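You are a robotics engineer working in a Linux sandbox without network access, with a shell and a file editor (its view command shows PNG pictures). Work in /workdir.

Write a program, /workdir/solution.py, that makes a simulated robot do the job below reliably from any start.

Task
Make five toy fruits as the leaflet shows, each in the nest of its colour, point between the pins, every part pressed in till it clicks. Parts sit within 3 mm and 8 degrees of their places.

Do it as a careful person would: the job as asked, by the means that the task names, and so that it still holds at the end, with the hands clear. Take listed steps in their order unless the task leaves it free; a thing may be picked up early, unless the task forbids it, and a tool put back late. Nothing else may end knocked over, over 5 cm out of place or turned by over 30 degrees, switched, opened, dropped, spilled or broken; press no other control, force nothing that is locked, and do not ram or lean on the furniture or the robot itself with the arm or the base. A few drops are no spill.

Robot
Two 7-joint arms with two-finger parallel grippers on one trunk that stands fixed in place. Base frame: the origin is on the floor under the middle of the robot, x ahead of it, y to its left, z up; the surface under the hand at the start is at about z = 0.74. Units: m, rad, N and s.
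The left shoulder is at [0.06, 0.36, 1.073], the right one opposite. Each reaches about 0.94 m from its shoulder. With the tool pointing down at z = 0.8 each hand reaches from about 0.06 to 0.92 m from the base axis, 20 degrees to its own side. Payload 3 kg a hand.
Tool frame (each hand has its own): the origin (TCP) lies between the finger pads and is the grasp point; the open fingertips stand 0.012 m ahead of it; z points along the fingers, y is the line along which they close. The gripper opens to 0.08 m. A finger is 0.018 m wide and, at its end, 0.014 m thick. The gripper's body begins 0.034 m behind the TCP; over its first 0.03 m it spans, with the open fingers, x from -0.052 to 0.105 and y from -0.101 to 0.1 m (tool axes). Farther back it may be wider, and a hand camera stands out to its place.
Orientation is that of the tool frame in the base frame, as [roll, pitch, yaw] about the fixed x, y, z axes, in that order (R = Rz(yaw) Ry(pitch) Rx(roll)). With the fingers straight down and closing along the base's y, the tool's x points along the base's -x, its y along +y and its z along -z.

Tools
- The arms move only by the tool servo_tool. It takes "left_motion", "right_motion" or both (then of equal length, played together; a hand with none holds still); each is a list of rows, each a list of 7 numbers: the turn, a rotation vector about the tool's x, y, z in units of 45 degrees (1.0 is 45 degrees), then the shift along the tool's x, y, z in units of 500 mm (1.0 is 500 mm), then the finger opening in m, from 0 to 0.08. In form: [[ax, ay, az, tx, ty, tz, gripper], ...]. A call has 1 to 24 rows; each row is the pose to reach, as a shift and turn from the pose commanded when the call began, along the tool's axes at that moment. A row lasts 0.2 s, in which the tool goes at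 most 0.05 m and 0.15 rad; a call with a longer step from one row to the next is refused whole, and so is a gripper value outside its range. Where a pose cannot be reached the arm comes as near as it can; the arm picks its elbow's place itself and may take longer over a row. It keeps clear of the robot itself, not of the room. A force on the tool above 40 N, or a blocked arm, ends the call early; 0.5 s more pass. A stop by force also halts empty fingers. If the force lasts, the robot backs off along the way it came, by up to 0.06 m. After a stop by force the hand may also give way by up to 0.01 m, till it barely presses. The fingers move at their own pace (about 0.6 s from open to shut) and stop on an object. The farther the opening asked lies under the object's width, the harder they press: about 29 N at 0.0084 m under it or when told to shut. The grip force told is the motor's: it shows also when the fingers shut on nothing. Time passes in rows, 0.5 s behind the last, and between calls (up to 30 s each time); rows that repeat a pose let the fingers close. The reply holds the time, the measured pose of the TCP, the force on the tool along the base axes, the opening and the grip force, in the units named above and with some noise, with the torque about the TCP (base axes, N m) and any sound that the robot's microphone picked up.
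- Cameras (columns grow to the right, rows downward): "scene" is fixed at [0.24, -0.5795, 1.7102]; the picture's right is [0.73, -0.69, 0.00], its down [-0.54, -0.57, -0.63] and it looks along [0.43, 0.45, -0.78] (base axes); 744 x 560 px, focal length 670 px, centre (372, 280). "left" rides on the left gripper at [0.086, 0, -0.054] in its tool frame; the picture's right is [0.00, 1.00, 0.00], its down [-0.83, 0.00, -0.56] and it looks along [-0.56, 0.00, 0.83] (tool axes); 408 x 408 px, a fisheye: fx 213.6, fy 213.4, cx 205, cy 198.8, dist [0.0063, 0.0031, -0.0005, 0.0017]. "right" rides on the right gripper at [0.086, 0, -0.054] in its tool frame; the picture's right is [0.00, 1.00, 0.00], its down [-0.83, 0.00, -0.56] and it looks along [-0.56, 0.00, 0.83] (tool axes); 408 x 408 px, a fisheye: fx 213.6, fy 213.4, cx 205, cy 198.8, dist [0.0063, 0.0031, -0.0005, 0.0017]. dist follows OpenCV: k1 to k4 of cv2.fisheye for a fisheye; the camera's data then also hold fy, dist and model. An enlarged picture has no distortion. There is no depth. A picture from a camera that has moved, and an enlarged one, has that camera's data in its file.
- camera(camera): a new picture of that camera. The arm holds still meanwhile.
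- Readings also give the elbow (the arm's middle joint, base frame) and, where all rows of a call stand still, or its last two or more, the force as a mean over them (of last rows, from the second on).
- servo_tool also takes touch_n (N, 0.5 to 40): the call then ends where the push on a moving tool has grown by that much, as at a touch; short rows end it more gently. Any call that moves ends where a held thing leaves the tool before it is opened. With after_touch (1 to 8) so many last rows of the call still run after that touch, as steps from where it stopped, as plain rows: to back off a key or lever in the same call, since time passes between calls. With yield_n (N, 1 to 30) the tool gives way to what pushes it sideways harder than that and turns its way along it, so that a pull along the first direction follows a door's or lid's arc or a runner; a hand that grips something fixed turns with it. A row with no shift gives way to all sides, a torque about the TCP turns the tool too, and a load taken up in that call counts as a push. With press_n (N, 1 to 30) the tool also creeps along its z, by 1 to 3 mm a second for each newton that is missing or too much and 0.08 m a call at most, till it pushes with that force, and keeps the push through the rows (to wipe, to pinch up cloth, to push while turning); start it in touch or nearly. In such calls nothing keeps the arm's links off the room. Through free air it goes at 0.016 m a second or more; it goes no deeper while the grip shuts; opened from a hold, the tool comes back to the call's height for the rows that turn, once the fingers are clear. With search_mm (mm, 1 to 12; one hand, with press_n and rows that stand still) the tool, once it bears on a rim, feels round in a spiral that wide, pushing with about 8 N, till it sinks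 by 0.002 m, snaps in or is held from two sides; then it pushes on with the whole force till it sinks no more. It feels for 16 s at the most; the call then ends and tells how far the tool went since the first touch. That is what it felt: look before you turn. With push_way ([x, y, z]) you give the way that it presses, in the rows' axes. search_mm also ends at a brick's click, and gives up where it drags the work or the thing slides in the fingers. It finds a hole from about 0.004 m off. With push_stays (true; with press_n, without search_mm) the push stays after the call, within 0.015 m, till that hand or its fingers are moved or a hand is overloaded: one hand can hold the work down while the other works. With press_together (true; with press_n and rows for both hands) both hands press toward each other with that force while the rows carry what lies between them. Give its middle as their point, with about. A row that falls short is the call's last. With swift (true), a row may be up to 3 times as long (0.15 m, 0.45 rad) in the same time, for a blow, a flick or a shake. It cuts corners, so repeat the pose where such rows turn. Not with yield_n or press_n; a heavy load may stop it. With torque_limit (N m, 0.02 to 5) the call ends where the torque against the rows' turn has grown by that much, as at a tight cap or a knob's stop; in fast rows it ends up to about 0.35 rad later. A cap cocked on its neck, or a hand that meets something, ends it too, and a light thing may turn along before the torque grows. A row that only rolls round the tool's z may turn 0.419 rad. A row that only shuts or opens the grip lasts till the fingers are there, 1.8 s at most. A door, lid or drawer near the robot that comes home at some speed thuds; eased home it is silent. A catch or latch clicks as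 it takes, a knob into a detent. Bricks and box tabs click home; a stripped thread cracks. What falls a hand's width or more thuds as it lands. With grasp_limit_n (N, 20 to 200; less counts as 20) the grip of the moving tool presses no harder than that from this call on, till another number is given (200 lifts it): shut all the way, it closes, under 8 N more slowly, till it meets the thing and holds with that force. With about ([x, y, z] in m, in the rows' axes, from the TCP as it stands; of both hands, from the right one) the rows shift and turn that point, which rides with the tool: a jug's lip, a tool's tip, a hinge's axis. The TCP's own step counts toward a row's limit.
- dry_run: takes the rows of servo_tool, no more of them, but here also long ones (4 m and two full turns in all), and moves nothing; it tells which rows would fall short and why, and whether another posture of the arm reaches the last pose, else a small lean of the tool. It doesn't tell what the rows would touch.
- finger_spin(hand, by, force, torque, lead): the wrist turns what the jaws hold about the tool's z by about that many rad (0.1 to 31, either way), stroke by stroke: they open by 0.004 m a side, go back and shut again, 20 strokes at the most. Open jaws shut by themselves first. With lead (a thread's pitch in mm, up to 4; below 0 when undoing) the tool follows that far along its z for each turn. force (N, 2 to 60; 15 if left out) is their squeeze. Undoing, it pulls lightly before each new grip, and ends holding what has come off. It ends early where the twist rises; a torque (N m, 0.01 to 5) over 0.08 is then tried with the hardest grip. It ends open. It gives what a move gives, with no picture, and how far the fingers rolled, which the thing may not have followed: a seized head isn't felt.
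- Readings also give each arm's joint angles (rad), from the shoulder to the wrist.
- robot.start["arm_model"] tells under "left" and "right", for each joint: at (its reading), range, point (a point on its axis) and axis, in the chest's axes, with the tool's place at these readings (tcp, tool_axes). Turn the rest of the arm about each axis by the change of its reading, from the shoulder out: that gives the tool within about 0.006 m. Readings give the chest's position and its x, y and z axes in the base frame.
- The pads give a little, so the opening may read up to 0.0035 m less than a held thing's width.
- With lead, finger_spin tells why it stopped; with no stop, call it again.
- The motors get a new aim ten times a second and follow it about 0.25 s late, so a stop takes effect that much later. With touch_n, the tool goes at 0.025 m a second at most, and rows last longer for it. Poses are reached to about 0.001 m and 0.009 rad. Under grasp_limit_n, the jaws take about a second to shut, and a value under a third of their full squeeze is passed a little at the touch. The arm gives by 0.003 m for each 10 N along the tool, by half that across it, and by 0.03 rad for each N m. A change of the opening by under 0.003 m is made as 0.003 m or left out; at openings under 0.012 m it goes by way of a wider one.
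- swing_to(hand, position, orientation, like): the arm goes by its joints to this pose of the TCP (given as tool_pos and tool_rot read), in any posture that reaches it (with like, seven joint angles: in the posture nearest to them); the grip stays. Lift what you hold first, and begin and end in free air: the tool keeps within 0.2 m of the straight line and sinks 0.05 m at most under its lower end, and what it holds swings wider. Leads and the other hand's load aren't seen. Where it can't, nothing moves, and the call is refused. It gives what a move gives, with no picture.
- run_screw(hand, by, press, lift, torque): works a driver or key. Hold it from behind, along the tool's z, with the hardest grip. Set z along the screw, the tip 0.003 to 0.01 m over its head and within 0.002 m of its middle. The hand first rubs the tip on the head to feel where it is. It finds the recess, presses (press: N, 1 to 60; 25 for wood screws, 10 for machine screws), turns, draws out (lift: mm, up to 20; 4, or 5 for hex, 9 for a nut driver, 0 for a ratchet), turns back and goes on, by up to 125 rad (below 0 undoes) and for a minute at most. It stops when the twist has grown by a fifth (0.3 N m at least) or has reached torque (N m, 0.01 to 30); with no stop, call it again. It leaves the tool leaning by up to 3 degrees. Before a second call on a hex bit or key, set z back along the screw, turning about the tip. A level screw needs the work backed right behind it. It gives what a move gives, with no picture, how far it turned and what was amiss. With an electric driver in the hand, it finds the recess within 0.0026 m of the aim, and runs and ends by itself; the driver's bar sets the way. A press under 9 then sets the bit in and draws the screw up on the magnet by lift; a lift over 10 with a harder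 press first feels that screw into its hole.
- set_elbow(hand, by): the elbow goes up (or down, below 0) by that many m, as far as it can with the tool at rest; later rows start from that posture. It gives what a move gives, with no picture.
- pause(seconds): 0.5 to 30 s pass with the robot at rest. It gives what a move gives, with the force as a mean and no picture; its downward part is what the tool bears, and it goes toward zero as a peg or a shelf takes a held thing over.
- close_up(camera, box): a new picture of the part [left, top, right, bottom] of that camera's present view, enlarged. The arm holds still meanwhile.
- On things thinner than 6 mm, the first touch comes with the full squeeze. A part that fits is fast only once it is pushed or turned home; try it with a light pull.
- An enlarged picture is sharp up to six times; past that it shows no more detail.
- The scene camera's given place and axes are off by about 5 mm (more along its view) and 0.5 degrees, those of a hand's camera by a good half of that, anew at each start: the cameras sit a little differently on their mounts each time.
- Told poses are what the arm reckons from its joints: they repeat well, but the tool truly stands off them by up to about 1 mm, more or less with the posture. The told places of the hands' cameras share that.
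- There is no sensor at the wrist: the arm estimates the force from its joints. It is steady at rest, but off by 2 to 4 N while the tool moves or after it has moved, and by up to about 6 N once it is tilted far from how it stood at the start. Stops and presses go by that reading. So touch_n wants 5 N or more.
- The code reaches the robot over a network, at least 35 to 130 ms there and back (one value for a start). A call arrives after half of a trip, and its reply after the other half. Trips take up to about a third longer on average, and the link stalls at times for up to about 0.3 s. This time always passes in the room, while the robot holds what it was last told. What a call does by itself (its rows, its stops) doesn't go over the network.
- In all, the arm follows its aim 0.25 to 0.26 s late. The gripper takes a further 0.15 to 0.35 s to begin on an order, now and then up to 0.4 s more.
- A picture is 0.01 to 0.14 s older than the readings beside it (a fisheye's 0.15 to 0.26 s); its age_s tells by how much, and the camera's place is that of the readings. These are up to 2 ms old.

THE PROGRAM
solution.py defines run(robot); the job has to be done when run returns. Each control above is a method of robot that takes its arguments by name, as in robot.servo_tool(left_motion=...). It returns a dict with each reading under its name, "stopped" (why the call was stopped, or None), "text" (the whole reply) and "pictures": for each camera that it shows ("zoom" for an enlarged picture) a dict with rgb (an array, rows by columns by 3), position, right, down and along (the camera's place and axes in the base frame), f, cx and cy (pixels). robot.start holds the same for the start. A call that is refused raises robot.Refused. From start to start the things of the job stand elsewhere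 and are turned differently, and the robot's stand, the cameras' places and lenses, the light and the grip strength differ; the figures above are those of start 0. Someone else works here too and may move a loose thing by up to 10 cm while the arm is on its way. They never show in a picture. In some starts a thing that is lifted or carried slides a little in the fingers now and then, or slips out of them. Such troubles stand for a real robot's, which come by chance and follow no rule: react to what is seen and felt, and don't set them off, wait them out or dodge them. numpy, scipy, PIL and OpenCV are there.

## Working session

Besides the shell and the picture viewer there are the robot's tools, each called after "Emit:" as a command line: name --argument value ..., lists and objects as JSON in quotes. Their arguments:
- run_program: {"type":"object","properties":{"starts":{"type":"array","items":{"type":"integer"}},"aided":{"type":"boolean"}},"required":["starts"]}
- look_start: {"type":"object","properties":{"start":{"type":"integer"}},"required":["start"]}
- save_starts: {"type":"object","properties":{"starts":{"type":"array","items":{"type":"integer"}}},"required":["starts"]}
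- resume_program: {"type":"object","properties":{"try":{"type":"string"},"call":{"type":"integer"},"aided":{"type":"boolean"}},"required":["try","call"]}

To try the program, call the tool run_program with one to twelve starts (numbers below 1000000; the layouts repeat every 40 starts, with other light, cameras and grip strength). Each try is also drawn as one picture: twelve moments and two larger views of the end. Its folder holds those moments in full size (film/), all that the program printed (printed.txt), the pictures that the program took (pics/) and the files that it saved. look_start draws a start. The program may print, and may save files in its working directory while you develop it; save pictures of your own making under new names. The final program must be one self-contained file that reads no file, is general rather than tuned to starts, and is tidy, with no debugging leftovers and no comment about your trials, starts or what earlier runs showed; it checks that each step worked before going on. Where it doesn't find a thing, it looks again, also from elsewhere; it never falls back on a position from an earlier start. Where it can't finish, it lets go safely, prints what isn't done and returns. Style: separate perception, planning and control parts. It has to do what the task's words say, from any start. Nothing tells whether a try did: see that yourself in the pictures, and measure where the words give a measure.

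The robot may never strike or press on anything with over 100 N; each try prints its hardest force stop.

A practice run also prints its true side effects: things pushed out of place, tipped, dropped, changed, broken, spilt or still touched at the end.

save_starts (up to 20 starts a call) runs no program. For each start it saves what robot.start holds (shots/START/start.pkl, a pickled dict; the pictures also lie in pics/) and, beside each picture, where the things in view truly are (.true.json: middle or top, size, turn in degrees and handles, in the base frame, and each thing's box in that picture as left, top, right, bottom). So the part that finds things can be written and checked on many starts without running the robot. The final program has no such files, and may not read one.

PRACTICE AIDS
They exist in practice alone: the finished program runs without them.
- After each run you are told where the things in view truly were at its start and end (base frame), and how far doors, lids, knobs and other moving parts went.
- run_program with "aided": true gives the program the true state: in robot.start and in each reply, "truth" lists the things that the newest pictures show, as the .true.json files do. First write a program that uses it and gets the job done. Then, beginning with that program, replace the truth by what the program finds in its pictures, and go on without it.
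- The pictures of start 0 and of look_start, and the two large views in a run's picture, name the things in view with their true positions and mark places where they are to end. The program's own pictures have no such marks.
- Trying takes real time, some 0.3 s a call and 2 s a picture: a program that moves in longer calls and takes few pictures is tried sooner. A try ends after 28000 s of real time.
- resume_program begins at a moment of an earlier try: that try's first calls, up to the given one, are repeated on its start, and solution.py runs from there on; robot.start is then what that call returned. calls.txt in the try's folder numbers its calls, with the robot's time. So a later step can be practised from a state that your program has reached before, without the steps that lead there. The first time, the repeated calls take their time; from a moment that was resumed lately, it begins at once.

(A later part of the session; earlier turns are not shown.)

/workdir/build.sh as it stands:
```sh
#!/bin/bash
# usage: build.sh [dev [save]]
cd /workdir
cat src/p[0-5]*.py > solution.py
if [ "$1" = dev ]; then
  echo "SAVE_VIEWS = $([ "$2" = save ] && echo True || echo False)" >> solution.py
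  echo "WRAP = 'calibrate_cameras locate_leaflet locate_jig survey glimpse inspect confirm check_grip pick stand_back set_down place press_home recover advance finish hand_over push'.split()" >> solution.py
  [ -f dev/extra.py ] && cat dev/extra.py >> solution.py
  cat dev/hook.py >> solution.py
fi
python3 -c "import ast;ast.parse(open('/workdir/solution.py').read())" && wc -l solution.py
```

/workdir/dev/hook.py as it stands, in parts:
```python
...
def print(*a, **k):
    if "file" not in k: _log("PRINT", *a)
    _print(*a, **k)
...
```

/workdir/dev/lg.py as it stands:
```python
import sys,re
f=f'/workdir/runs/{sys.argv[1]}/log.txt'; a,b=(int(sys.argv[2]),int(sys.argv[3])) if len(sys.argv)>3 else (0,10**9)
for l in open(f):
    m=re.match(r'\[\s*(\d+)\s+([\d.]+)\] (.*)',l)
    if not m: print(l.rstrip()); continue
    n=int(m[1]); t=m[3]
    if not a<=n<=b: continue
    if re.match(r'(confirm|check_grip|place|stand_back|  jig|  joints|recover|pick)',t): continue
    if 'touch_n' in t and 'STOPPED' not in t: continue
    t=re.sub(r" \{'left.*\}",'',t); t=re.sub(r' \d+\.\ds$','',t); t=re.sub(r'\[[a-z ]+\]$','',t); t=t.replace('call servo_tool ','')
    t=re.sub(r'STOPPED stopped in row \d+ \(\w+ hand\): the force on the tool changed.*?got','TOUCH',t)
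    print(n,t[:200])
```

```bash
cd /workdir && cut -c1-300 runs/065_start80/log.txt | head -50; python3 -c "
import cv2
im=cv2.imread('/workdir/runs/065_start80/film.png'); print(im.shape)"
```

```text
[   0    0.0] recover
[   1 1957.0]    call pause {'seconds': 1.5}  [] [-0.1, -0.4, 0.9] [0.5796, -0.0121, 0.8928] 0.0
[   2 1961.6]    call servo_tool {'touch_n': 15}  [] [-4.3, -0.4, -1.5] [0.5801, 0.0431, 0.8899] 0.0285
[   3 1966.2]    call servo_tool {'touch_n': 15}  [] [-2.0, -1.7, 2.2] [0.5795, -0.0515, 0.8989] 0.0
[   4 1967.8] survey 
[   4 1967.8] glimpse   
[   7 1973.7]    swing [0.136, -0.103, 0.284, 2.382, 0.035, 0.862, 0.394] [0.1019, 0.3309, 1.3948]
[   7 1973.7]    call swing_to {'hand': 'left', 'position': [0.5, 0.162, 1.0], 'orientation': [3.141592653589793, 2.220446049250313e-16, 3.141592653589793], 'like': [0, 0, 0, 2, 0, 1, 0]}  [] [-1.8, 2.6, -3.1] [0.5002, 0.162, 0.9999] 0.0
[  12 1984.7]    swing [0.159, -0.105, 0.262, 2.384, 0.04, 0.86, 0.394] [0.102, -0.332, 1.3959]
[  12 1984.7]    call swing_to {'hand': 'right', 'position': [0.5, -0.162, 1.0], 'orientation': [3.141592653589793, 2.220446049250313e-16, 3.141592653589793], 'like': [0, 0, 0, 2, 0, 1, 0]}  [] [-1.2, -0.1, -1.3] [0.5, -0.1623, 1.0] 0.0796
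[  20 1987.0]   find1 face red q0.92 (770.7,-461.6,758.6) h1.7 l1.6  0.2s
[  21 1987.0]   find1 back red q0.86 (727.8,-182.6,767.2) h-2.2 l2.1  0.2s
[  22 1987.0]   find1 back orange q0.00 (754.7,-453.0,760.0) h0.0 l0.0  0.0s
[  23 1987.0]   find1 face orange q0.59 (724.0,-61.2,772.1) h-114.8 l13.5  0.5s
[  24 1987.0]   find1 back green q0.84 (726.5,-308.5,767.9) h-0.4 l1.1  0.5s
[  25 1987.0]   find1 face green q0.96 (833.5,-535.7,762.6) h6.7 l3.0  0.2s
[  26 1987.0]   find1 sprig leaf q0.88 (834.3,-156.1,758.2) h11.4 l5.7  0.2s
[  27 1987.0]   find1 sprig leaf q0.88 (845.2,-218.0,757.5) h17.1 l5.7  0.2s
[  28 1987.0]   find1 sprig leaf q0.87 (854.9,-277.8,758.0) h6.2 l5.9  0.2s
[  29 1987.0]   find1 sprig leaf q0.61 (578.1,-52.3,752.1) h18.2 l5.1  0.4s
[  30 1987.0]   find1 sprig leaf q0.70 (706.2,-58.4,769.0) h-0.8 l0.4  0.5s
[  31 1987.0]   find1 sprig leaf q0.69 (708.8,-55.3,765.6) h-0.5 l1.2  0.4s
[  32 1987.0]   find1 face purple q0.90 (775.7,-528.6,756.3) h-58.4 l1.2  0.2s
[  33 1987.0]   find1 back purple q0.85 (727.4,-245.6,767.7) h-0.4 l2.1  0.3s
[  33 1987.0] glimpse   
[  43 2002.8]   find1 face orange q0.66 (720.5,-57.2,776.2) h123.7 l9.4  0.5s
[  44 2002.8]   find1 sprig leaf q0.59 (580.5,-42.5,741.9) h18.1 l12.2  0.5s
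[  45 2002.8]   find1 sprig leaf q0.72 (706.1,-61.9,769.3) h-1.2 l0.7  0.4s
[  46 2002.8]   find1 sprig leaf q0.72 (704.9,-60.5,771.0) h-0.9 l0.4  0.4s
[  46 2002.8] inspect sprig 
[  56 2025.2]   find3 sprig leaf q0.84 (844.6,-217.8,758.1) h17.4 l5.9  3.2s
[  56 2025.2] PRINT True (844.6,-217.8,758.1) h17.4 l5.9
[  56 2025.2] finish
[  56 2025.2] PRINT Not done: orange back, orange sprig, orange face, yellow sprig, yellow face, red back, red sprig, red face, purple back, purple sprig, purple face, green back, green sprig, green face
[  58 2036.4] END cpu 14.145407025
(1000, 1280, 3)
```

```bash
cd /workdir && rm dev/extra.py && ./build.sh dev && rm -rf src_v6 && cp -r src src_v6 && cat dev/sm.py
```

```text
1957 solution.py
"""summary of runs: python3 dev/sm.py 028"""
import sys,re,glob,ast
import numpy as np
for d in sorted(sum((glob.glob(f'/workdir/runs/{p}*') for p in sys.argv[1:]),[])):
    try: L=open(d+'/log.txt').read().splitlines()
    except Exception: continue
    j3=[abs(ast.literal_eval(l[l.rindex('['):])[2]) for l in L if '  joints' in l]
    snaps=sum(l.count('heard: snap') for l in L)
    print(d.split('/')[-1], 'snaps',snaps,'plans',sum('PLAN' in l for l in L),'inspect',sum('] inspect' in l for l in L),'glimpse',sum('] glimpse' in l for l in L),'swing',sum('swing_to' in l for l in L),'j3max',max(j3,default=0), L[-1][:60])
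    for l in L:
        if ('PRINT' in l and 'All five' not in l) or 'Traceback' in l or 'Error' in l or ('heard' in l and 'snap' not in l) or ('STOPPED' in l and 'as much as was asked' not in l):
            print('    ',re.sub(r'\s+',' ',l)[:190])
```

Emit:
run_program --starts '[120,121,122,123,124,125,126,127,128,129,130,131]'

```text
start 120: the program ran to its end; ended at 1129 s after 765 calls; force stops 0; side effects: none; picture: runs/066_start120/film.png
truly, at the start (base frame, m): orange back shell middle [0.614, 0.143, 0.752], turned -50.0 degrees; dark leaf sprig middle [0.813, -0.034, 0.758], turned -76.0 degrees; orange face shell middle [0.836, -0.474, 0.768], turned -118.0 degrees; yellow back shell middle [0.747, 0.11, 0.752], turned -90.0 degrees; dark leaf sprig middle [0.823, -0.094, 0.758], turned -87.0 degrees; yellow face shell middle [0.895, -0.51, 0.768], turned -63.0 degrees; red back shell middle [0.633, 0.086, 0.752], turned -5.0 degrees; dark leaf sprig middle [0.834, -0.156, 0.758], turned -78.0 degrees; red face shell middle [0.774, -0.461, 0.768], turned -88.0 degrees; purple back shell middle [0.719, 0.169, 0.752], turned 85.0 degrees; dark leaf sprig middle [0.844, -0.218, 0.758], turned -72.0 degrees; purple face shell middle [0.775, -0.529, 0.768], turned -148.0 degrees; green back shell middle [0.68, 0.123, 0.752], turned -135.0 degrees; dark leaf sprig middle [0.854, -0.278, 0.758], turned -83.0 degrees; green face shell middle [0.839, -0.537, 0.768], turned -83.0 degrees; small steel tray middle [0.676, 0.125, 0.747], turned 15.0 degrees
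truly, at the end (base frame, m): orange back shell middle [0.728, -0.06, 0.762], turned -90.0 degrees; dark leaf sprig middle [0.705, -0.06, 0.771], turned -90.0 degrees; orange face shell middle [0.728, -0.06, 0.78], turned -90.0 degrees; yellow back shell middle [0.728, -0.122, 0.762], turned -88.0 degrees; dark leaf sprig middle [0.705, -0.123, 0.771], turned -86.0 degrees; yellow face shell middle [0.728, -0.122, 0.78], turned -89.0 degrees; dark leaf sprig middle [0.705, -0.184, 0.771], turned -88.0 degrees; red face shell middle [0.728, -0.184, 0.78], turned -90.0 degrees; purple back shell middle [0.728, -0.246, 0.762], turned -90.0 degrees; dark leaf sprig middle [0.705, -0.246, 0.771], turned -89.0 degrees; purple face shell middle [0.728, -0.246, 0.78], turned -90.0 degrees; green back shell middle [0.728, -0.308, 0.762], turned -88.0 degrees; dark leaf sprig middle [0.705, -0.309, 0.771], turned -86.0 degrees; green face shell middle [0.728, -0.308, 0.78], turned -88.0 degrees; blender jug middle [0.665, 0.7, 0.776], turned -90.0 degrees
All five fruits are made.
calls 765 time 1128.6 elbow -0.4981 627

start 121: the program ran to its end; ended at 972 s after 678 calls; force stops 0; side effects: none; picture: runs/066_start121/film.png
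truly, at the start (base frame, m): orange back shell middle [0.621, 0.127, 0.752], turned -55.0 degrees; dark leaf sprig middle [0.763, -0.051, 0.758], turned -80.0 degrees; orange face shell middle [0.778, -0.445, 0.768], turned -122.0 degrees; yellow back shell middle [0.751, 0.082, 0.752], turned -95.0 degrees; dark leaf sprig middle [0.769, -0.111, 0.758], turned -91.0 degrees; yellow face shell middle [0.834, -0.484, 0.768], turned -67.0 degrees; red back shell middle [0.636, 0.068, 0.752], turned -10.0 degrees; dark leaf sprig middle [0.776, -0.174, 0.758], turned -82.0 degrees; red face shell middle [0.716, -0.428, 0.768], turned -92.0 degrees; purple back shell middle [0.729, 0.143, 0.752], turned 80.0 degrees; dark leaf sprig middle [0.782, -0.236, 0.758], turned -76.0 degrees; purple face shell middle [0.713, -0.496, 0.768], turned -152.0 degrees; green back shell middle [0.685, 0.102, 0.752], turned -140.0 degrees; dark leaf sprig middle [0.788, -0.296, 0.758], turned -87.0 degrees; green face shell middle [0.777, -0.508, 0.768], turned -87.0 degrees; sprig rest middle [0.776, -0.173, 0.748], turned -84.0 degrees
truly, at the end (base frame, m): orange back shell middle [0.678, -0.06, 0.762], turned -89.0 degrees; dark leaf sprig middle [0.655, -0.061, 0.771], turned -88.0 degrees; orange face shell middle [0.678, -0.06, 0.78], turned -90.0 degrees; yellow back shell middle [0.678, -0.122, 0.762], turned -89.0 degrees; dark leaf sprig middle [0.655, -0.122, 0.771], turned -89.0 degrees; yellow face shell middle [0.678, -0.122, 0.78], turned -90.0 degrees; dark leaf sprig middle [0.655, -0.184, 0.771], turned -92.0 degrees; red face shell middle [0.678, -0.184, 0.78], turned -91.0 degrees; purple back shell middle [0.678, -0.246, 0.762], turned -90.0 degrees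; dark leaf sprig middle [0.655, -0.246, 0.771], turned -90.0 degrees; purple face shell middle [0.678, -0.246, 0.78], turned -90.0 degrees; green back shell middle [0.678, -0.308, 0.762], turned -93.0 degrees; dark leaf sprig middle [0.655, -0.307, 0.771], turned -93.0 degrees; green face shell middle [0.678, -0.308, 0.78], turned -89.0 degrees; blender jug middle [0.615, 0.7, 0.776], turned -90.0 degrees; peg board middle [0.767, -0.472, 0.756], turned -102.0 degrees
All five fruits are made.
calls 678 time 971.6 elbow -0.4222 66

start 122: the program ran to its end; ended at 1085 s after 724 calls; force stops 0; side effects: none; picture: runs/066_start122/film.png
truly, at the start (base frame, m): orange back shell middle [0.733, 0.192, 0.752], turned -66.0 degrees; dark leaf sprig middle [0.766, 0.026, 0.758], turned -80.0 degrees; orange face shell middle [0.644, -0.43, 0.768], turned -115.0 degrees; yellow back shell middle [0.852, 0.123, 0.752], turned -106.0 degrees; dark leaf sprig middle [0.772, -0.034, 0.758], turned -91.0 degrees; yellow face shell middle [0.705, -0.462, 0.768], turned -60.0 degrees; red back shell middle [0.736, 0.131, 0.752], turned -21.0 degrees; dark leaf sprig middle [0.779, -0.097, 0.758], turned -82.0 degrees; red face shell middle [0.58, -0.421, 0.768], turned -85.0 degrees; purple back shell middle [0.841, 0.187, 0.752], turned 69.0 degrees; dark leaf sprig middle [0.786, -0.159, 0.758], turned -76.0 degrees; purple face shell middle [0.586, -0.489, 0.768], turned -145.0 degrees; green back shell middle [0.791, 0.154, 0.752], turned -151.0 degrees; dark leaf sprig middle [0.792, -0.22, 0.758], turned -87.0 degrees; green face shell middle [0.651, -0.493, 0.768], turned -80.0 degrees; sprig rest middle [0.779, -0.097, 0.748],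 turned -84.0 degrees
truly, at the end (base frame, m): orange back shell middle [0.678, -0.01, 0.762], turned -93.0 degrees; dark leaf sprig middle [0.655, -0.009, 0.771], turned -91.0 degrees; orange face shell middle [0.678, -0.01, 0.78], turned -91.0 degrees; yellow back shell middle [0.678, -0.072, 0.762], turned -92.0 degrees; dark leaf sprig middle [0.655, -0.072, 0.771], turned -89.0 degrees; yellow face shell middle [0.678, -0.072, 0.78], turned -91.0 degrees; red back shell middle [0.678, -0.134, 0.762], turned -92.0 degrees; dark leaf sprig middle [0.655, -0.133, 0.771], turned -92.0 degrees; red face shell middle [0.678, -0.134, 0.78], turned -93.0 degrees; purple back shell middle [0.678, -0.196, 0.762], turned -90.0 degrees; dark leaf sprig middle [0.655, -0.196, 0.771], turned -92.0 degrees; purple face shell middle [0.678, -0.196, 0.78], turned -90.0 degrees; green back shell middle [0.678, -0.258, 0.762], turned -89.0 degrees; dark leaf sprig middle [0.655, -0.258, 0.771], turned -90.0 degrees; green face shell middle [0.678, -0.258, 0.78], turned -90.0 degrees; peg board middle [0.636, -0.458, 0.756], turned -95.0 degrees
All five fruits are made.
calls 724 time 1085.1 elbow -0.4581 572

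start 123: the program ran to its end; ended at 1155 s after 779 calls; force stops 0; side effects: none; picture: runs/066_start123/film.png
truly, at the start (base frame, m): orange back shell middle [0.657, 0.14, 0.752], turned -70.0 degrees; dark leaf sprig middle [0.778, -0.061, 0.758], turned -87.0 degrees; orange face shell middle [0.831, -0.408, 0.768], turned -97.0 degrees; yellow back shell middle [0.771, 0.064, 0.752], turned -110.0 degrees; dark leaf sprig middle [0.777, -0.122, 0.758], turned -98.0 degrees; yellow face shell middle [0.899, -0.42, 0.768], turned -42.0 degrees; red back shell middle [0.656, 0.079, 0.752], turned -25.0 degrees; dark leaf sprig middle [0.775, -0.185, 0.758], turned -89.0 degrees; red face shell middle [0.768, -0.418, 0.768], turned -67.0 degrees; purple back shell middle [0.765, 0.128, 0.752], turned 65.0 degrees; dark leaf sprig middle [0.774, -0.248, 0.758], turned -83.0 degrees; purple face shell middle [0.794, -0.481, 0.768], turned -127.0 degrees; green back shell middle [0.712, 0.099, 0.752], turned -155.0 degrees; dark leaf sprig middle [0.772, -0.308, 0.758], turned -94.0 degrees; green face shell middle [0.857, -0.465, 0.768], turned -62.0 degrees; small steel tray middle [0.709, 0.102, 0.747], turned -5.0 degrees
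truly, at the end (base frame, m): orange back shell middle [0.678, -0.06, 0.762], turned -89.0 degrees; dark leaf sprig middle [0.655, -0.06, 0.771], turned -88.0 degrees; orange face shell middle [0.678, -0.06, 0.78], turned -91.0 degrees; yellow back shell middle [0.678, -0.122, 0.762], turned -91.0 degrees; dark leaf sprig middle [0.655, -0.121, 0.771], turned -93.0 degrees; yellow face shell middle [0.678, -0.122, 0.78], turned -91.0 degrees; red back shell middle [0.678, -0.184, 0.762], turned -91.0 degrees; dark leaf sprig middle [0.655, -0.184, 0.771], turned -91.0 degrees; red face shell middle [0.678, -0.184, 0.78], turned -90.0 degrees; purple back shell middle [0.678, -0.246, 0.762], turned -90.0 degrees; dark leaf sprig middle [0.655, -0.246, 0.771], turned -90.0 degrees; purple face shell middle [0.678, -0.246, 0.78], turned -91.0 degrees; green back shell middle [0.678, -0.308, 0.762], turned -90.0 degrees; dark leaf sprig middle [0.655, -0.308, 0.771], turned -90.0 degrees; green face shell middle [0.678, -0.308, 0.78], turned -91.0 degrees; blender jug middle [0.615, 0.7, 0.776], turned -90.0 degrees
Trouble: the green face shell slipped out of the fingers
Trouble: the fingers met something beside the green face shell
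Trouble: the green face shell slipped out of the fingers
All five fruits are made.
calls 779 time 1154.8 elbow -0.4461 701

start 124: the program ran to its end; ended at 1024 s after 684 calls; force stops 0; side effects: none; picture: runs/066_start124/film.png
truly, at the start (base frame, m): orange back shell middle [0.645, 0.177, 0.752], turned -78.0 degrees; dark leaf sprig middle [0.783, -0.041, 0.758], turned -88.0 degrees; orange face shell middle [0.621, -0.379, 0.768], turned -134.0 degrees; yellow back shell middle [0.747, 0.086, 0.752], turned -118.0 degrees; dark leaf sprig middle [0.782, -0.101, 0.758], turned -99.0 degrees; yellow face shell middle [0.668, -0.43, 0.768], turned -79.0 degrees; red back shell middle [0.636, 0.117, 0.752], turned -33.0 degrees; dark leaf sprig middle [0.78, -0.164, 0.758], turned -90.0 degrees; red face shell middle [0.564, -0.35, 0.768], turned -104.0 degrees; purple back shell middle [0.75, 0.151, 0.752], turned 57.0 degrees; dark leaf sprig middle [0.778, -0.227, 0.758], turned -84.0 degrees; purple face shell middle [0.547, -0.416, 0.768], turned -164.0 degrees; green back shell middle [0.694, 0.129, 0.752], turned -163.0 degrees; dark leaf sprig middle [0.776, -0.288, 0.758], turned -95.0 degrees; green face shell middle [0.607, -0.441, 0.768], turned -99.0 degrees; peg board middle [0.605, -0.404, 0.756], turned -114.0 degrees
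truly, at the end (base frame, m): orange back shell middle [0.678, -0.01, 0.762], turned -91.0 degrees; dark leaf sprig middle [0.655, -0.01, 0.771], turned -90.0 degrees; orange face shell middle [0.678, -0.01, 0.78], turned -90.0 degrees; yellow back shell middle [0.678, -0.072, 0.762], turned -90.0 degrees; dark leaf sprig middle [0.655, -0.072, 0.771], turned -91.0 degrees; yellow face shell middle [0.678, -0.072, 0.78], turned -89.0 degrees; red back shell middle [0.678, -0.134, 0.762], turned -90.0 degrees; dark leaf sprig middle [0.655, -0.134, 0.771], turned -90.0 degrees; red face shell middle [0.678, -0.134, 0.78], turned -90.0 degrees; purple back shell middle [0.678, -0.196, 0.762], turned -90.0 degrees; dark leaf sprig middle [0.655, -0.196, 0.771], turned -90.0 degrees; purple face shell middle [0.678, -0.196, 0.78], turned -90.0 degrees; green back shell middle [0.678, -0.258, 0.762], turned -90.0 degrees; dark leaf sprig middle [0.655, -0.258, 0.771], turned -90.0 degrees; green face shell middle [0.678, -0.258, 0.78], turned -90.0 degrees; peg board middle [0.605, -0.404, 0.756], turned -114.0 degrees
All five fruits are made.
calls 684 time 1024.4 elbow -0.422 292

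start 125: the program ran to its end; ended at 974 s after 676 calls; force stops 0; side effects: none; picture: runs/066_start125/film.png
truly, at the start (base frame, m): orange back shell middle [0.515, 0.118, 0.752], turned -35.0 degrees; dark leaf sprig middle [0.788, -0.04, 0.758], turned -75.0 degrees; orange face shell middle [0.733, -0.412, 0.768], turned -94.0 degrees; yellow back shell middle [0.652, 0.122, 0.752], turned -75.0 degrees; dark leaf sprig middle [0.8, -0.099, 0.758], turned -86.0 degrees; yellow face shell middle [0.802, -0.42, 0.768], turned -39.0 degrees; red back shell middle [0.549, 0.069, 0.752], turned 10.0 degrees; dark leaf sprig middle [0.813, -0.161, 0.758], turned -77.0 degrees; red face shell middle [0.671, -0.426, 0.768], turned -64.0 degrees; purple back shell middle [0.609, 0.171, 0.752], turned 100.0 degrees; dark leaf sprig middle [0.825, -0.223, 0.758], turned -71.0 degrees; purple face shell middle [0.7, -0.487, 0.768], turned -124.0 degrees; green back shell middle [0.584, 0.117, 0.752], turned -120.0 degrees; dark leaf sprig middle [0.837, -0.282, 0.758], turned -82.0 degrees; green face shell middle [0.762, -0.468, 0.768], turned -59.0 degrees; small steel tray middle [0.579, 0.118, 0.747], turned 30.0 degrees
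truly, at the end (base frame, m): orange back shell middle [0.678, -0.01, 0.762], turned -90.0 degrees; dark leaf sprig middle [0.655, -0.01, 0.771], turned -90.0 degrees; orange face shell middle [0.678, -0.01, 0.78], turned -90.0 degrees; yellow back shell middle [0.678, -0.072, 0.762], turned -87.0 degrees; dark leaf sprig middle [0.655, -0.073, 0.771], turned -87.0 degrees; yellow face shell middle [0.678, -0.072, 0.78], turned -89.0 degrees; red back shell middle [0.678, -0.134, 0.762], turned -91.0 degrees; dark leaf sprig middle [0.655, -0.134, 0.771], turned -90.0 degrees; red face shell middle [0.678, -0.134, 0.78], turned -88.0 degrees; purple back shell middle [0.678, -0.196, 0.762], turned -90.0 degrees; dark leaf sprig middle [0.655, -0.196, 0.771], turned -92.0 degrees; purple face shell middle [0.678, -0.196, 0.78], turned -89.0 degrees; green back shell middle [0.678, -0.258, 0.762], turned -90.0 degrees; dark leaf sprig middle [0.655, -0.258, 0.771], turned -90.0 degrees; green face shell middle [0.678, -0.258, 0.78], turned -89.0 degrees; peg board middle [0.737, -0.441, 0.756], turned -74.0 degrees
Trouble: the fingers missed the red back shell
All five fruits are made.
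calls 676 time 974.4 elbow -0.415 648

start 126: the program ran to its end; ended at 886 s after 601 calls; force stops 0; side effects: none; picture: runs/066_start126/film.png
truly, at the start (base frame, m): orange back shell middle [0.555, 0.185, 0.752], turned -35.0 degrees; dark leaf sprig middle [0.729, -0.034, 0.758], turned -84.0 degrees; orange face shell middle [0.698, -0.387, 0.768], turned -122.0 degrees; yellow back shell middle [0.692, 0.186, 0.752], turned -75.0 degrees; dark leaf sprig middle [0.731, -0.094, 0.758], turned -95.0 degrees; yellow face shell middle [0.755, -0.427, 0.768], turned -67.0 degrees; red back shell middle [0.588, 0.134, 0.752], turned 10.0 degrees; dark leaf sprig middle [0.734, -0.157, 0.758], turned -86.0 degrees; red face shell middle [0.637, -0.369, 0.768], turned -92.0 degrees; purple back shell middle [0.65, 0.236, 0.752], turned 100.0 degrees; dark leaf sprig middle [0.736, -0.22, 0.758], turned -80.0 degrees; purple face shell middle [0.633, -0.437, 0.768], turned -152.0 degrees; green back shell middle [0.623, 0.182, 0.752], turned -120.0 degrees; dark leaf sprig middle [0.739, -0.281, 0.758], turned -91.0 degrees; green face shell middle [0.697, -0.45, 0.768], turned -87.0 degrees; small steel tray middle [0.619, 0.183, 0.747], turned 30.0 degrees
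truly, at the end (base frame, m): orange back shell middle [0.628, -0.01, 0.762], turned -90.0 degrees; dark leaf sprig middle [0.605, -0.01, 0.771], turned -90.0 degrees; orange face shell middle [0.628, -0.01, 0.78], turned -89.0 degrees; yellow back shell middle [0.628, -0.072, 0.762], turned -90.0 degrees; dark leaf sprig middle [0.605, -0.072, 0.771], turned -89.0 degrees; yellow face shell middle [0.628, -0.072, 0.78], turned -90.0 degrees; red back shell middle [0.628, -0.134, 0.762], turned -90.0 degrees; dark leaf sprig middle [0.605, -0.134, 0.771], turned -90.0 degrees; red face shell middle [0.628, -0.134, 0.78], turned -91.0 degrees; purple back shell middle [0.628, -0.196, 0.762], turned -90.0 degrees; dark leaf sprig middle [0.605, -0.196, 0.771], turned -90.0 degrees; purple face shell middle [0.628, -0.196, 0.78], turned -89.0 degrees; green back shell middle [0.628, -0.258, 0.762], turned -90.0 degrees; dark leaf sprig middle [0.605, -0.258, 0.771], turned -89.0 degrees; green face shell middle [0.628, -0.258, 0.78], turned -90.0 degrees; peg board middle [0.687, -0.414, 0.756], turned -102.0 degrees
All five fruits are made.
calls 601 time 885.6 elbow -0.394 472

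start 127: the program ran to its end; ended at 935 s after 631 calls; force stops 1, the hardest at 40 N; side effects: none; picture: runs/066_start127/film.png
truly, at the start (base frame, m): orange back shell middle [0.506, 0.132, 0.752], turned -79.0 degrees; dark leaf sprig middle [0.779, -0.048, 0.758], turned -93.0 degrees; orange face shell middle [0.632, -0.484, 0.768], turned -130.0 degrees; yellow back shell middle [0.607, 0.039, 0.752], turned -119.0 degrees; dark leaf sprig middle [0.771, -0.108, 0.758], turned -104.0 degrees; yellow face shell middle [0.683, -0.531, 0.768], turned -75.0 degrees; red back shell middle [0.496, 0.072, 0.752], turned -34.0 degrees; dark leaf sprig middle [0.763, -0.171, 0.758], turned -95.0 degrees; red face shell middle [0.573, -0.459, 0.768], turned -100.0 degrees; purple back shell middle [0.611, 0.104, 0.752], turned 56.0 degrees; dark leaf sprig middle [0.755, -0.233, 0.758], turned -89.0 degrees; purple face shell middle [0.561, -0.526, 0.768], turned -160.0 degrees; green back shell middle [0.554, 0.083, 0.752], turned -164.0 degrees; dark leaf sprig middle [0.747, -0.293, 0.758], turned -100.0 degrees; green face shell middle [0.622, -0.546, 0.768], turned -95.0 degrees; sprig rest middle [0.763, -0.17, 0.748], turned -97.0 degrees
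truly, at the end (base frame, m): orange back shell middle [0.628, -0.11, 0.762], turned -94.0 degrees; dark leaf sprig middle [0.605, -0.109, 0.771], turned -91.0 degrees; orange face shell middle [0.628, -0.11, 0.78], turned -92.0 degrees; yellow back shell middle [0.628, -0.172, 0.762], turned -90.0 degrees; dark leaf sprig middle [0.605, -0.172, 0.771], turned -91.0 degrees; yellow face shell middle [0.628, -0.172, 0.78], turned -90.0 degrees; red back shell middle [0.628, -0.234, 0.762], turned -90.0 degrees; dark leaf sprig middle [0.605, -0.234, 0.771], turned -90.0 degrees; red face shell middle [0.628, -0.234, 0.78], turned -91.0 degrees; purple back shell middle [0.628, -0.296, 0.762], turned -90.0 degrees; dark leaf sprig middle [0.605, -0.296, 0.771], turned -90.0 degrees; purple face shell middle [0.628, -0.296, 0.78], turned -89.0 degrees; green back shell middle [0.628, -0.358, 0.762], turned -91.0 degrees; dark leaf sprig middle [0.605, -0.358, 0.771], turned -90.0 degrees; green face shell middle [0.628, -0.358, 0.78], turned -92.0 degrees; peg board middle [0.618, -0.509, 0.756], turned -110.0 degrees
All five fruits are made.
calls 631 time 935.3 elbow -0.4299 501

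start 128: the program ran to its end; ended at 1083 s after 743 calls; force stops 0; side effects: none; picture: runs/066_start128/film.png
truly, at the start (base frame, m): orange back shell middle [0.578, 0.181, 0.752], turned -52.0 degrees; dark leaf sprig middle [0.747, -0.056, 0.758], turned -86.0 degrees; orange face shell middle [0.655, -0.436, 0.768], turned -122.0 degrees; yellow back shell middle [0.71, 0.144, 0.752], turned -92.0 degrees; dark leaf sprig middle [0.748, -0.116, 0.758], turned -97.0 degrees; yellow face shell middle [0.711, -0.476, 0.768], turned -67.0 degrees; red back shell middle [0.596, 0.123, 0.752], turned -7.0 degrees; dark leaf sprig middle [0.748, -0.18, 0.758], turned -88.0 degrees; red face shell middle [0.593, -0.419, 0.768], turned -92.0 degrees; purple back shell middle [0.684, 0.203, 0.752], turned 83.0 degrees; dark leaf sprig middle [0.749, -0.243, 0.758], turned -82.0 degrees; purple face shell middle [0.589, -0.487, 0.768], turned -152.0 degrees; green back shell middle [0.643, 0.159, 0.752], turned -137.0 degrees; dark leaf sprig middle [0.749, -0.303, 0.758], turned -93.0 degrees; green face shell middle [0.653, -0.499, 0.768], turned -87.0 degrees; sprig rest middle [0.748, -0.179, 0.748], turned -90.0 degrees
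truly, at the end (base frame, m): orange back shell middle [0.628, -0.01, 0.762], turned -87.0 degrees; dark leaf sprig middle [0.605, -0.011, 0.771], turned -86.0 degrees; orange face shell middle [0.628, -0.01, 0.78], turned -88.0 degrees; yellow back shell middle [0.628, -0.072, 0.762], turned -90.0 degrees; dark leaf sprig middle [0.605, -0.072, 0.771], turned -89.0 degrees; yellow face shell middle [0.628, -0.072, 0.78], turned -90.0 degrees; red back shell middle [0.628, -0.134, 0.762], turned -88.0 degrees; dark leaf sprig middle [0.605, -0.135, 0.771], turned -89.0 degrees; red face shell middle [0.628, -0.134, 0.78], turned -88.0 degrees; purple back shell middle [0.628, -0.196, 0.762], turned -90.0 degrees; dark leaf sprig middle [0.605, -0.196, 0.771], turned -89.0 degrees; purple face shell middle [0.628, -0.196, 0.78], turned -90.0 degrees; green back shell middle [0.628, -0.258, 0.762], turned -90.0 degrees; dark leaf sprig middle [0.605, -0.258, 0.771], turned -89.0 degrees; green face shell middle [0.628, -0.258, 0.78], turned -91.0 degrees; peg board middle [0.644, -0.463, 0.756], turned -102.0 degrees
All five fruits are made.
calls 743 time 1082.5 elbow -0.4332 743

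start 129: the program ran to its end; ended at 1021 s after 707 calls; force stops 0; side effects: none; picture: runs/066_start129/film.png
truly, at the start (base frame, m): orange back shell middle [0.587, 0.171, 0.752], turned -31.0 degrees; dark leaf sprig middle [0.864, -0.053, 0.758], turned -86.0 degrees; orange face shell middle [0.706, -0.389, 0.768], turned -106.0 degrees; yellow back shell middle [0.724, 0.182, 0.752], turned -71.0 degrees; dark leaf sprig middle [0.864, -0.113, 0.758], turned -97.0 degrees; yellow face shell middle [0.772, -0.411, 0.768], turned -51.0 degrees; red back shell middle [0.624, 0.123, 0.752], turned 14.0 degrees; dark leaf sprig middle [0.864, -0.176, 0.758], turned -88.0 degrees; red face shell middle [0.642, -0.39, 0.768], turned -76.0 degrees; purple back shell middle [0.678, 0.229, 0.752], turned 104.0 degrees; dark leaf sprig middle [0.864, -0.239, 0.758], turned -82.0 degrees; purple face shell middle [0.658, -0.456, 0.768], turned -136.0 degrees; green back shell middle [0.656, 0.173, 0.752], turned -116.0 degrees; dark leaf sprig middle [0.864, -0.3, 0.758], turned -93.0 degrees; green face shell middle [0.723, -0.45, 0.768], turned -71.0 degrees; small steel tray middle [0.651, 0.173, 0.747], turned 34.0 degrees
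truly, at the end (base frame, m): orange back shell middle [0.728, -0.01, 0.762], turned -87.0 degrees; dark leaf sprig middle [0.705, -0.011, 0.771], turned -89.0 degrees; orange face shell middle [0.728, -0.01, 0.78], turned -90.0 degrees; yellow back shell middle [0.728, -0.072, 0.762], turned -93.0 degrees; dark leaf sprig middle [0.705, -0.071, 0.771], turned -92.0 degrees; yellow face shell middle [0.728, -0.072, 0.78], turned -91.0 degrees; red back shell middle [0.728, -0.134, 0.762], turned -89.0 degrees; dark leaf sprig middle [0.705, -0.134, 0.771], turned -89.0 degrees; red face shell middle [0.728, -0.134, 0.78], turned -90.0 degrees; purple back shell middle [0.728, -0.196, 0.762], turned -92.0 degrees; dark leaf sprig middle [0.705, -0.196, 0.771], turned -90.0 degrees; purple face shell middle [0.728, -0.196, 0.78], turned -91.0 degrees; green back shell middle [0.728, -0.258, 0.762], turned -88.0 degrees; dark leaf sprig middle [0.705, -0.259, 0.771], turned -87.0 degrees; green face shell middle [0.728, -0.258, 0.78], turned -89.0 degrees; peg board middle [0.703, -0.418, 0.756], turned -86.0 degrees
All five fruits are made.
calls 707 time 1020.5 elbow -0.403 681

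start 130: the program ran to its end; ended at 1167 s after 765 calls; force stops 0; side effects: none; picture: runs/066_start130/film.png
truly, at the start (base frame, m): orange back shell middle [0.748, 0.264, 0.752], turned -96.0 degrees; dark leaf sprig middle [0.832, 0.03, 0.758], turned -84.0 degrees; orange face shell middle [0.643, -0.371, 0.768], turned -121.0 degrees; yellow back shell middle [0.818, 0.146, 0.752], turned -136.0 degrees; dark leaf sprig middle [0.834, -0.03, 0.758], turned -95.0 degrees; yellow face shell middle [0.7, -0.41, 0.768], turned -66.0 degrees; red back shell middle [0.721, 0.21, 0.752], turned -51.0 degrees; dark leaf sprig middle [0.836, -0.093, 0.758], turned -86.0 degrees; red face shell middle [0.581, -0.355, 0.768], turned -91.0 degrees; purple back shell middle [0.84, 0.207, 0.752], turned 39.0 degrees; dark leaf sprig middle [0.838, -0.156, 0.758], turned -80.0 degrees; purple face shell middle [0.579, -0.422, 0.768], turned -151.0 degrees; green back shell middle [0.78, 0.203, 0.752], turned 179.0 degrees; dark leaf sprig middle [0.839, -0.216, 0.758], turned -91.0 degrees; green face shell middle [0.643, -0.434, 0.768], turned -86.0 degrees; small steel tray middle [0.779, 0.207, 0.747], turned -31.0 degrees
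truly, at the end (base frame, m): orange back shell middle [0.728, 0.04, 0.762], turned -90.0 degrees; dark leaf sprig middle [0.705, 0.04, 0.771], turned -90.0 degrees; orange face shell middle [0.728, 0.04, 0.78], turned -90.0 degrees; yellow back shell middle [0.728, -0.022, 0.762], turned -88.0 degrees; dark leaf sprig middle [0.705, -0.023, 0.771], turned -89.0 degrees; yellow face shell middle [0.728, -0.022, 0.78], turned -89.0 degrees; red back shell middle [0.728, -0.084, 0.762], turned -90.0 degrees; dark leaf sprig middle [0.705, -0.084, 0.771], turned -91.0 degrees; red face shell middle [0.728, -0.084, 0.78], turned -90.0 degrees; purple back shell middle [0.728, -0.146, 0.762], turned -91.0 degrees; dark leaf sprig middle [0.705, -0.146, 0.771], turned -92.0 degrees; purple face shell middle [0.728, -0.146, 0.78], turned -91.0 degrees; green back shell middle [0.728, -0.208, 0.762], turned -89.0 degrees; dark leaf sprig middle [0.705, -0.208, 0.771], turned -90.0 degrees; green face shell middle [0.728, -0.208, 0.78], turned -93.0 degrees; peg board middle [0.632, -0.398, 0.756], turned -101.0 degrees
All five fruits are made.
calls 765 time 1166.6 elbow -0.4169 326

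start 131: the program ran to its end; ended at 921 s after 630 calls; force stops 0; side effects: none; picture: runs/066_start131/film.png
truly, at the start (base frame, m): orange back shell middle [0.569, 0.256, 0.752], turned -34.0 degrees; dark leaf sprig middle [0.759, 0.019, 0.758], turned -87.0 degrees; orange face shell middle [0.731, -0.35, 0.768], turned -97.0 degrees; yellow back shell middle [0.706, 0.26, 0.752], turned -74.0 degrees; dark leaf sprig middle [0.759, -0.042, 0.758], turned -98.0 degrees; yellow face shell middle [0.799, -0.362, 0.768], turned -42.0 degrees; red back shell middle [0.604, 0.206, 0.752], turned 11.0 degrees; dark leaf sprig middle [0.758, -0.105, 0.758], turned -89.0 degrees; red face shell middle [0.668, -0.361, 0.768], turned -67.0 degrees; purple back shell middle [0.664, 0.309, 0.752], turned 101.0 degrees; dark leaf sprig middle [0.757, -0.168, 0.758], turned -83.0 degrees; purple face shell middle [0.694, -0.424, 0.768], turned -127.0 degrees; green back shell middle [0.638, 0.255, 0.752], turned -119.0 degrees; dark leaf sprig middle [0.757, -0.228, 0.758], turned -94.0 degrees; green face shell middle [0.757, -0.408, 0.768], turned -62.0 degrees; small steel tray middle [0.634, 0.255, 0.747], turned 31.0 degrees
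truly, at the end (base frame, m): orange back shell middle [0.678, 0.04, 0.762], turned -91.0 degrees; dark leaf sprig middle [0.655, 0.04, 0.771], turned -88.0 degrees; orange face shell middle [0.678, 0.04, 0.78], turned -90.0 degrees; yellow back shell middle [0.678, -0.022, 0.762], turned -90.0 degrees; dark leaf sprig middle [0.655, -0.022, 0.771], turned -90.0 degrees; yellow face shell middle [0.678, -0.022, 0.78], turned -89.0 degrees; red back shell middle [0.678, -0.084, 0.762], turned -90.0 degrees; dark leaf sprig middle [0.655, -0.084, 0.771], turned -91.0 degrees; red face shell middle [0.678, -0.084, 0.78], turned -90.0 degrees; purple back shell middle [0.678, -0.146, 0.762], turned -87.0 degrees; dark leaf sprig middle [0.655, -0.147, 0.771], turned -88.0 degrees; purple face shell middle [0.678, -0.146, 0.78], turned -87.0 degrees; green back shell middle [0.678, -0.208, 0.762], turned -89.0 degrees; dark leaf sprig middle [0.655, -0.208, 0.771], turned -89.0 degrees; green face shell middle [0.678, -0.208, 0.78], turned -90.0 degrees; small steel tray middle [0.634, 0.255, 0.747], turned 31.0 degrees
All five fruits are made.
calls 630 time 920.8 elbow -0.4661 309
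```

```bash
cd /workdir && python3 dev/sm.py 066
```

```text
066_start120 snaps 15 plans 22 inspect 1 glimpse 3 swing 0 j3max 0.56 [ 765 1128.6] END cpu 53.377022692
066_start121 snaps 15 plans 18 inspect 1 glimpse 3 swing 0 j3max 0.321 [ 678  971.6] END cpu 49.844077782
066_start122 snaps 15 plans 20 inspect 3 glimpse 4 swing 1 j3max 0.449 [ 724 1085.1] END cpu 64.541311567
066_start123 snaps 15 plans 22 inspect 2 glimpse 6 swing 1 j3max 0.506 [ 779 1154.8] END cpu 63.802110526
     [ 658 957.8] call servo_tool {} STOPPED stopped in row 6 (right hand): the held thing left the tool; the commanded pose is now the measured one [] [-0.3, 0.5, 0.8] [0.7556, -0.3864, 0.8306] 
     [ 658 957.8] PRINT Trouble: the green face shell slipped out of the fingers
     [ 696 1016.2] PRINT Trouble: the fingers met something beside the green face shell
     [ 711 1050.2] call servo_tool {} STOPPED stopped in row 7 (right hand): the held thing left the tool; the commanded pose is now the measured one [] [-0.9, 0.4, 1.3] [0.532, 0.0112, 0.8307] 0
     [ 711 1050.2] PRINT Trouble: the green face shell slipped out of the fingers
066_start124 snaps 15 plans 19 inspect 0 glimpse 2 swing 0 j3max 0.447 [ 684 1024.4] END cpu 43.840078387
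066_start125 snaps 15 plans 18 inspect 2 glimpse 4 swing 0 j3max 0.595 [ 676  974.4] END cpu 56.405364424
     [ 223 291.9] PRINT Trouble: the fingers missed the red back shell
066_start126 snaps 15 plans 15 inspect 0 glimpse 2 swing 0 j3max 0.424 [ 601  885.6] END cpu 37.537031171
066_start127 snaps 15 plans 17 inspect 0 glimpse 2 swing 0 j3max 0.454 [ 631  935.3] END cpu 40.118884945
     [ 317 452.6] call servo_tool {'press_n': 16} STOPPED stopped in row 2 (right hand): the force on the tool passed its limit at 40 N (the readings are from after the stop); the commanded pose 
066_start128 snaps 15 plans 19 inspect 3 glimpse 4 swing 0 j3max 0.618 [ 743 1082.5] END cpu 68.109390138
066_start129 snaps 15 plans 17 inspect 3 glimpse 7 swing 1 j3max 0.527 [ 707 1020.5] END cpu 62.771938791
066_start130 snaps 15 plans 21 inspect 2 glimpse 3 swing 0 j3max 0.559 [ 765 1166.6] END cpu 59.179504604
066_start131 snaps 15 plans 16 inspect 0 glimpse 2 swing 1 j3max 0.742 [ 630  920.8] END cpu 39.170477393
```

```bash
cd /workdir && python3 dev/lg.py 066_start127 296 330 | cut -c1-330; echo; python3 dev/lg.py 066_start125 205 262 | cut -c1-200; echo; python3 dev/lg.py 066_start123 645 760 | grep -v "find1 \(back\|sprig\)" | cut -c1-200
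```

```text
297   find1 back purple q0.99 (579.4,-296.0,812.4) h-0.2 l0.2 
297   find1 back purple q0.99 (579.4,-295.9,812.5) h-0.3 l0.6 
297   slide d[ 0.7 -0.1 -0.5] r[-0.  0. -0.] 0.033
303    {}  ['heard: snap'] [2.5, 0.6, -1.6] [0.6243, -0.2959, 0.7771] 0.033
309   find1 back purple q0.90 (625.5,-295.9,769.9) h0.3 l1.1 
309 advance back purple
309 press_home purple back shell purple
311   find1 back purple q0.89 (625.3,-296.0,769.8) h0.4 l1.1 
317    {'press_n': 16} STOPPED stopped in row 2 (right hand): the force on the tool passed its limit at 40 N (the readings are from after the stop); the commanded pose is now the measured one [] [-1.0, -0
318    {'press_n': 23}  [] [-8.6, -2.0, 23.9] [0.6247, -0.2956, 0.7828] 0.0181
319    {'press_n': 30}  [] [-11.3, -2.6, 30.7] [0.6248, -0.2955, 0.7828] 0.0181
321 advance back green
321 PLAN green back shell at (552.9,86.3,759.4) h-74.0 l1.0: right DEEP_HOLD az12 p0  -> seat cost 5
325   find1 back green q0.97 (553.4,86.7,760.1) h-73.6 l0.4 

209    {'press_n': 16}  ['heard: snap'] [-5.8, -2.4, 15.4] [0.675, -0.071, 0.7836] 0.0187
211 advance back red
211 PLAN red back shell at (550.4,65.7,760.1) h99.2 l1.4: right DEEP_HOLD az0 p0  -> seat cost 2
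215   find1 back red q0.89 (550.0,65.4,760.6) h100.3 l0.3 
216   find1 back green q0.85 (581.5,119.3,759.9) h-30.5 l1.6 
223 PRINT Trouble: the fingers missed the red back shell
224    call pause {'seconds': 1.5}  [] [0.3, 2.0, 0.9] [0.5502, 0.0659, 0.7664] 0.0416
225 advance back red
225 PLAN red back shell at (550.0,65.4,760.6) h100.3 l0.3: right DEEP_HOLD az22 p0  -> seat cost 7
228   find1 back red q0.27 (539.1,76.2,776.2) h110.8 l4.3 
228 advance back red
228 inspect red back shell 
236   find3 back red q0.41 (527.3,94.6,754.2) h100.0 l163.7 
236 survey 
236 glimpse   
245   find1 face red q0.94 (668.9,-427.5,759.3) h25.4 l0.7 
246   find1 back red q0.86 (527.1,95.1,760.7) h-58.9 l2.0 
247   find1 face yellow q0.97 (800.7,-422.9,760.2) h50.6 l0.3 
248   find1 back green q0.87 (582.6,120.3,760.3) h-32.8 l1.9 
249   find1 face green q0.85 (760.9,-470.5,758.8) h30.6 l0.7 
250   find1 sprig leaf q0.83 (801.8,-99.6,759.6) h4.2 l6.4 
251   find1 sprig leaf q0.94 (815.0,-161.2,758.7) h13.1 l6.0 
252   find1 sprig leaf q0.87 (827.1,-223.0,759.2) h19.0 l6.2 
253   find1 sprig leaf q0.90 (838.7,-282.4,759.6) h8.1 l5.8 
254   find1 face purple q0.00 (611.4,170.0,760.0) h0.0 l0.0 
255   find1 face purple q0.95 (698.7,-486.5,758.4) h-33.9 l0.9 
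255 glimpse   

647    {'press_n': 16}  ['heard: snap'] [-5.2, 0.8, 16.9] [0.6752, -0.2467, 0.8004] 0.0
649 advance face green
649 PLAN green face shell at (854.6,-467.3,759.3) h27.4 l0.6: right TIP_HOLD az0 p-10  -> seat cost 12
652   find1 face green q0.92 (854.5,-467.2,759.3) h27.9 l1.2 
657   grip d[-0.   0.3 10.8] r[   0.3 -169.9   -0.2] 0.0326
658    {} STOPPED stopped in row 6 (right hand): the held thing left the tool; the commanded pose is now the measured one [] [-0.3, 0.5, 0.8] [0.7556, -0.3864, 0.8306] 0.0
658 PRINT Trouble: the green face shell slipped out of the fingers
659    call pause {'seconds': 1.5}  [] [-0.7, 0.4, 0.6] [0.7557, -0.3864, 0.8306] 0.0
659 advance face green
659 survey 
659 glimpse   
668   find1 face green q0.91 (838.2,-537.0,737.5) h20.4 l0.4 
668 glimpse   
677 inspect green face shell 
687   find3 face green q0.67 (836.0,-535.2,739.9) h19.7 l1.2 
687 PLAN green face shell at (836.0,-535.2,739.9) h19.7 l1.2: right EXTRA az-66 p-5  -> table cost 141
691   find1 face green q0.79 (837.1,-535.4,738.9) h20.4 l1.8 
696 PRINT Trouble: the fingers met something beside the green face shell
697    call pause {'seconds': 1.5}  [] [-1.6, 2.3, 5.7] [0.8414, -0.5356, 0.7537] 0.042
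698 advance face green
698 PLAN green face shell at (837.1,-535.4,738.9) h20.4 l1.8: right TIP_HOLD az42 p-5  -> table cost 127
702   find1 face green q0.78 (836.2,-534.7,739.4) h21.6 l1.7 
709   grip d[-0.5  0.3 14.7] r[  62.2 -163.9   -2.2] 0.0317
709 set_down right 
711    {} STOPPED stopped in row 7 (right hand): the held thing left the tool; the commanded pose is now the measured one [] [-0.9, 0.4, 1.3] [0.532, 0.0112, 0.8307] 0.0
711 PRINT Trouble: the green face shell slipped out of the fingers
712    call pause {'seconds': 1.5}  [] [-0.7, 0.3, 1.4] [0.5321, 0.0112, 0.8307] 0.0
712 advance face green
712 survey 
712 glimpse   
721   find1 face green q0.78 (542.7,-9.3,744.3) h0.8 l3.2 
721 glimpse   
730   find1 face green q0.91 (543.4,-5.9,739.3) h2.5 l1.6 
730 inspect green face shell 
739   find3 face green q0.80 (543.0,-5.3,740.3) h2.8 l0.4 
739 PLAN green face shell at (543.0,-5.3,740.3) h2.8 l0.4: right TIP_HOLD az0 p0  -> seat cost 4
742    swing [-0.672, -0.489, 0.435, 2.719, 0.265, 0.89, -0.454] [0.0171, 0.2811, 1.3869]
742    call swing_to {'hand': 'left', 'position': [0.4198, 0.4501, 0.9995], 'orientation': [-3.138, 0.001000000000000112, -3.141], 'like': [0, 0, 0, 2, 0, 1, 0]}  [] [-0.7, 0.1, -0.3] [0.4196, 0.4505,
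746   find1 face green q0.87 (543.2,-4.8,740.1) h3.0 l1.5 
753   grip d[-0.2 -0.2 12.9] r[ -0.1 179.9  -0.6] 0.0326
756   seat green q1.00 (675.2,-308.5,770.6) h0.3 l0.1 -> (675.6,-308.2,770.8) h0.3 l0.1 
757   find1 face green q0.89 (675.2,-308.1,815.5) h0.0 l0.2 
757   find1 face green q0.89 (675.6,-308.2,815.3) h-0.3 l1.0 
757   slide d[-0.4  0.3  0.2] r[-0. -0. -0.] 0.0326
```

```bash
cd /workdir && ./build.sh && awk 'length>100{c++} length>110{print FILENAME": "FNR": "length} END{print c}' solution.py; python3 - <<'E'
import ast,re,collections
s=open('/workdir/solution.py').read(); t=ast.parse(s)
names=collections.Counter(re.findall(r'[A-Za-z_]\w*',s))
for n in ast.walk(t):
    if isinstance(n,(ast.FunctionDef,ast.ClassDef)) and names[n.name]<2: print('unused',n.name)
    if isinstance(n,ast.Name) and isinstance(n.ctx,ast.Store) and names[n.id]<2: print('unused var',n.id,n.lineno)
    if isinstance(n,ast.Attribute) and isinstance(n.ctx,ast.Store) and names[n.attr]<2: print('unused attr',n.attr,n.lineno)
print(max(len(l) for l in s.splitlines()))
E
python3 -m pyflakes solution.py 2>&1 | head
```

```text
1834 solution.py
solution.py: 1555: 112
solution.py: 1577: 114
61
unused run
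unused __str__
114
python3.13: No module named pyflakes
```

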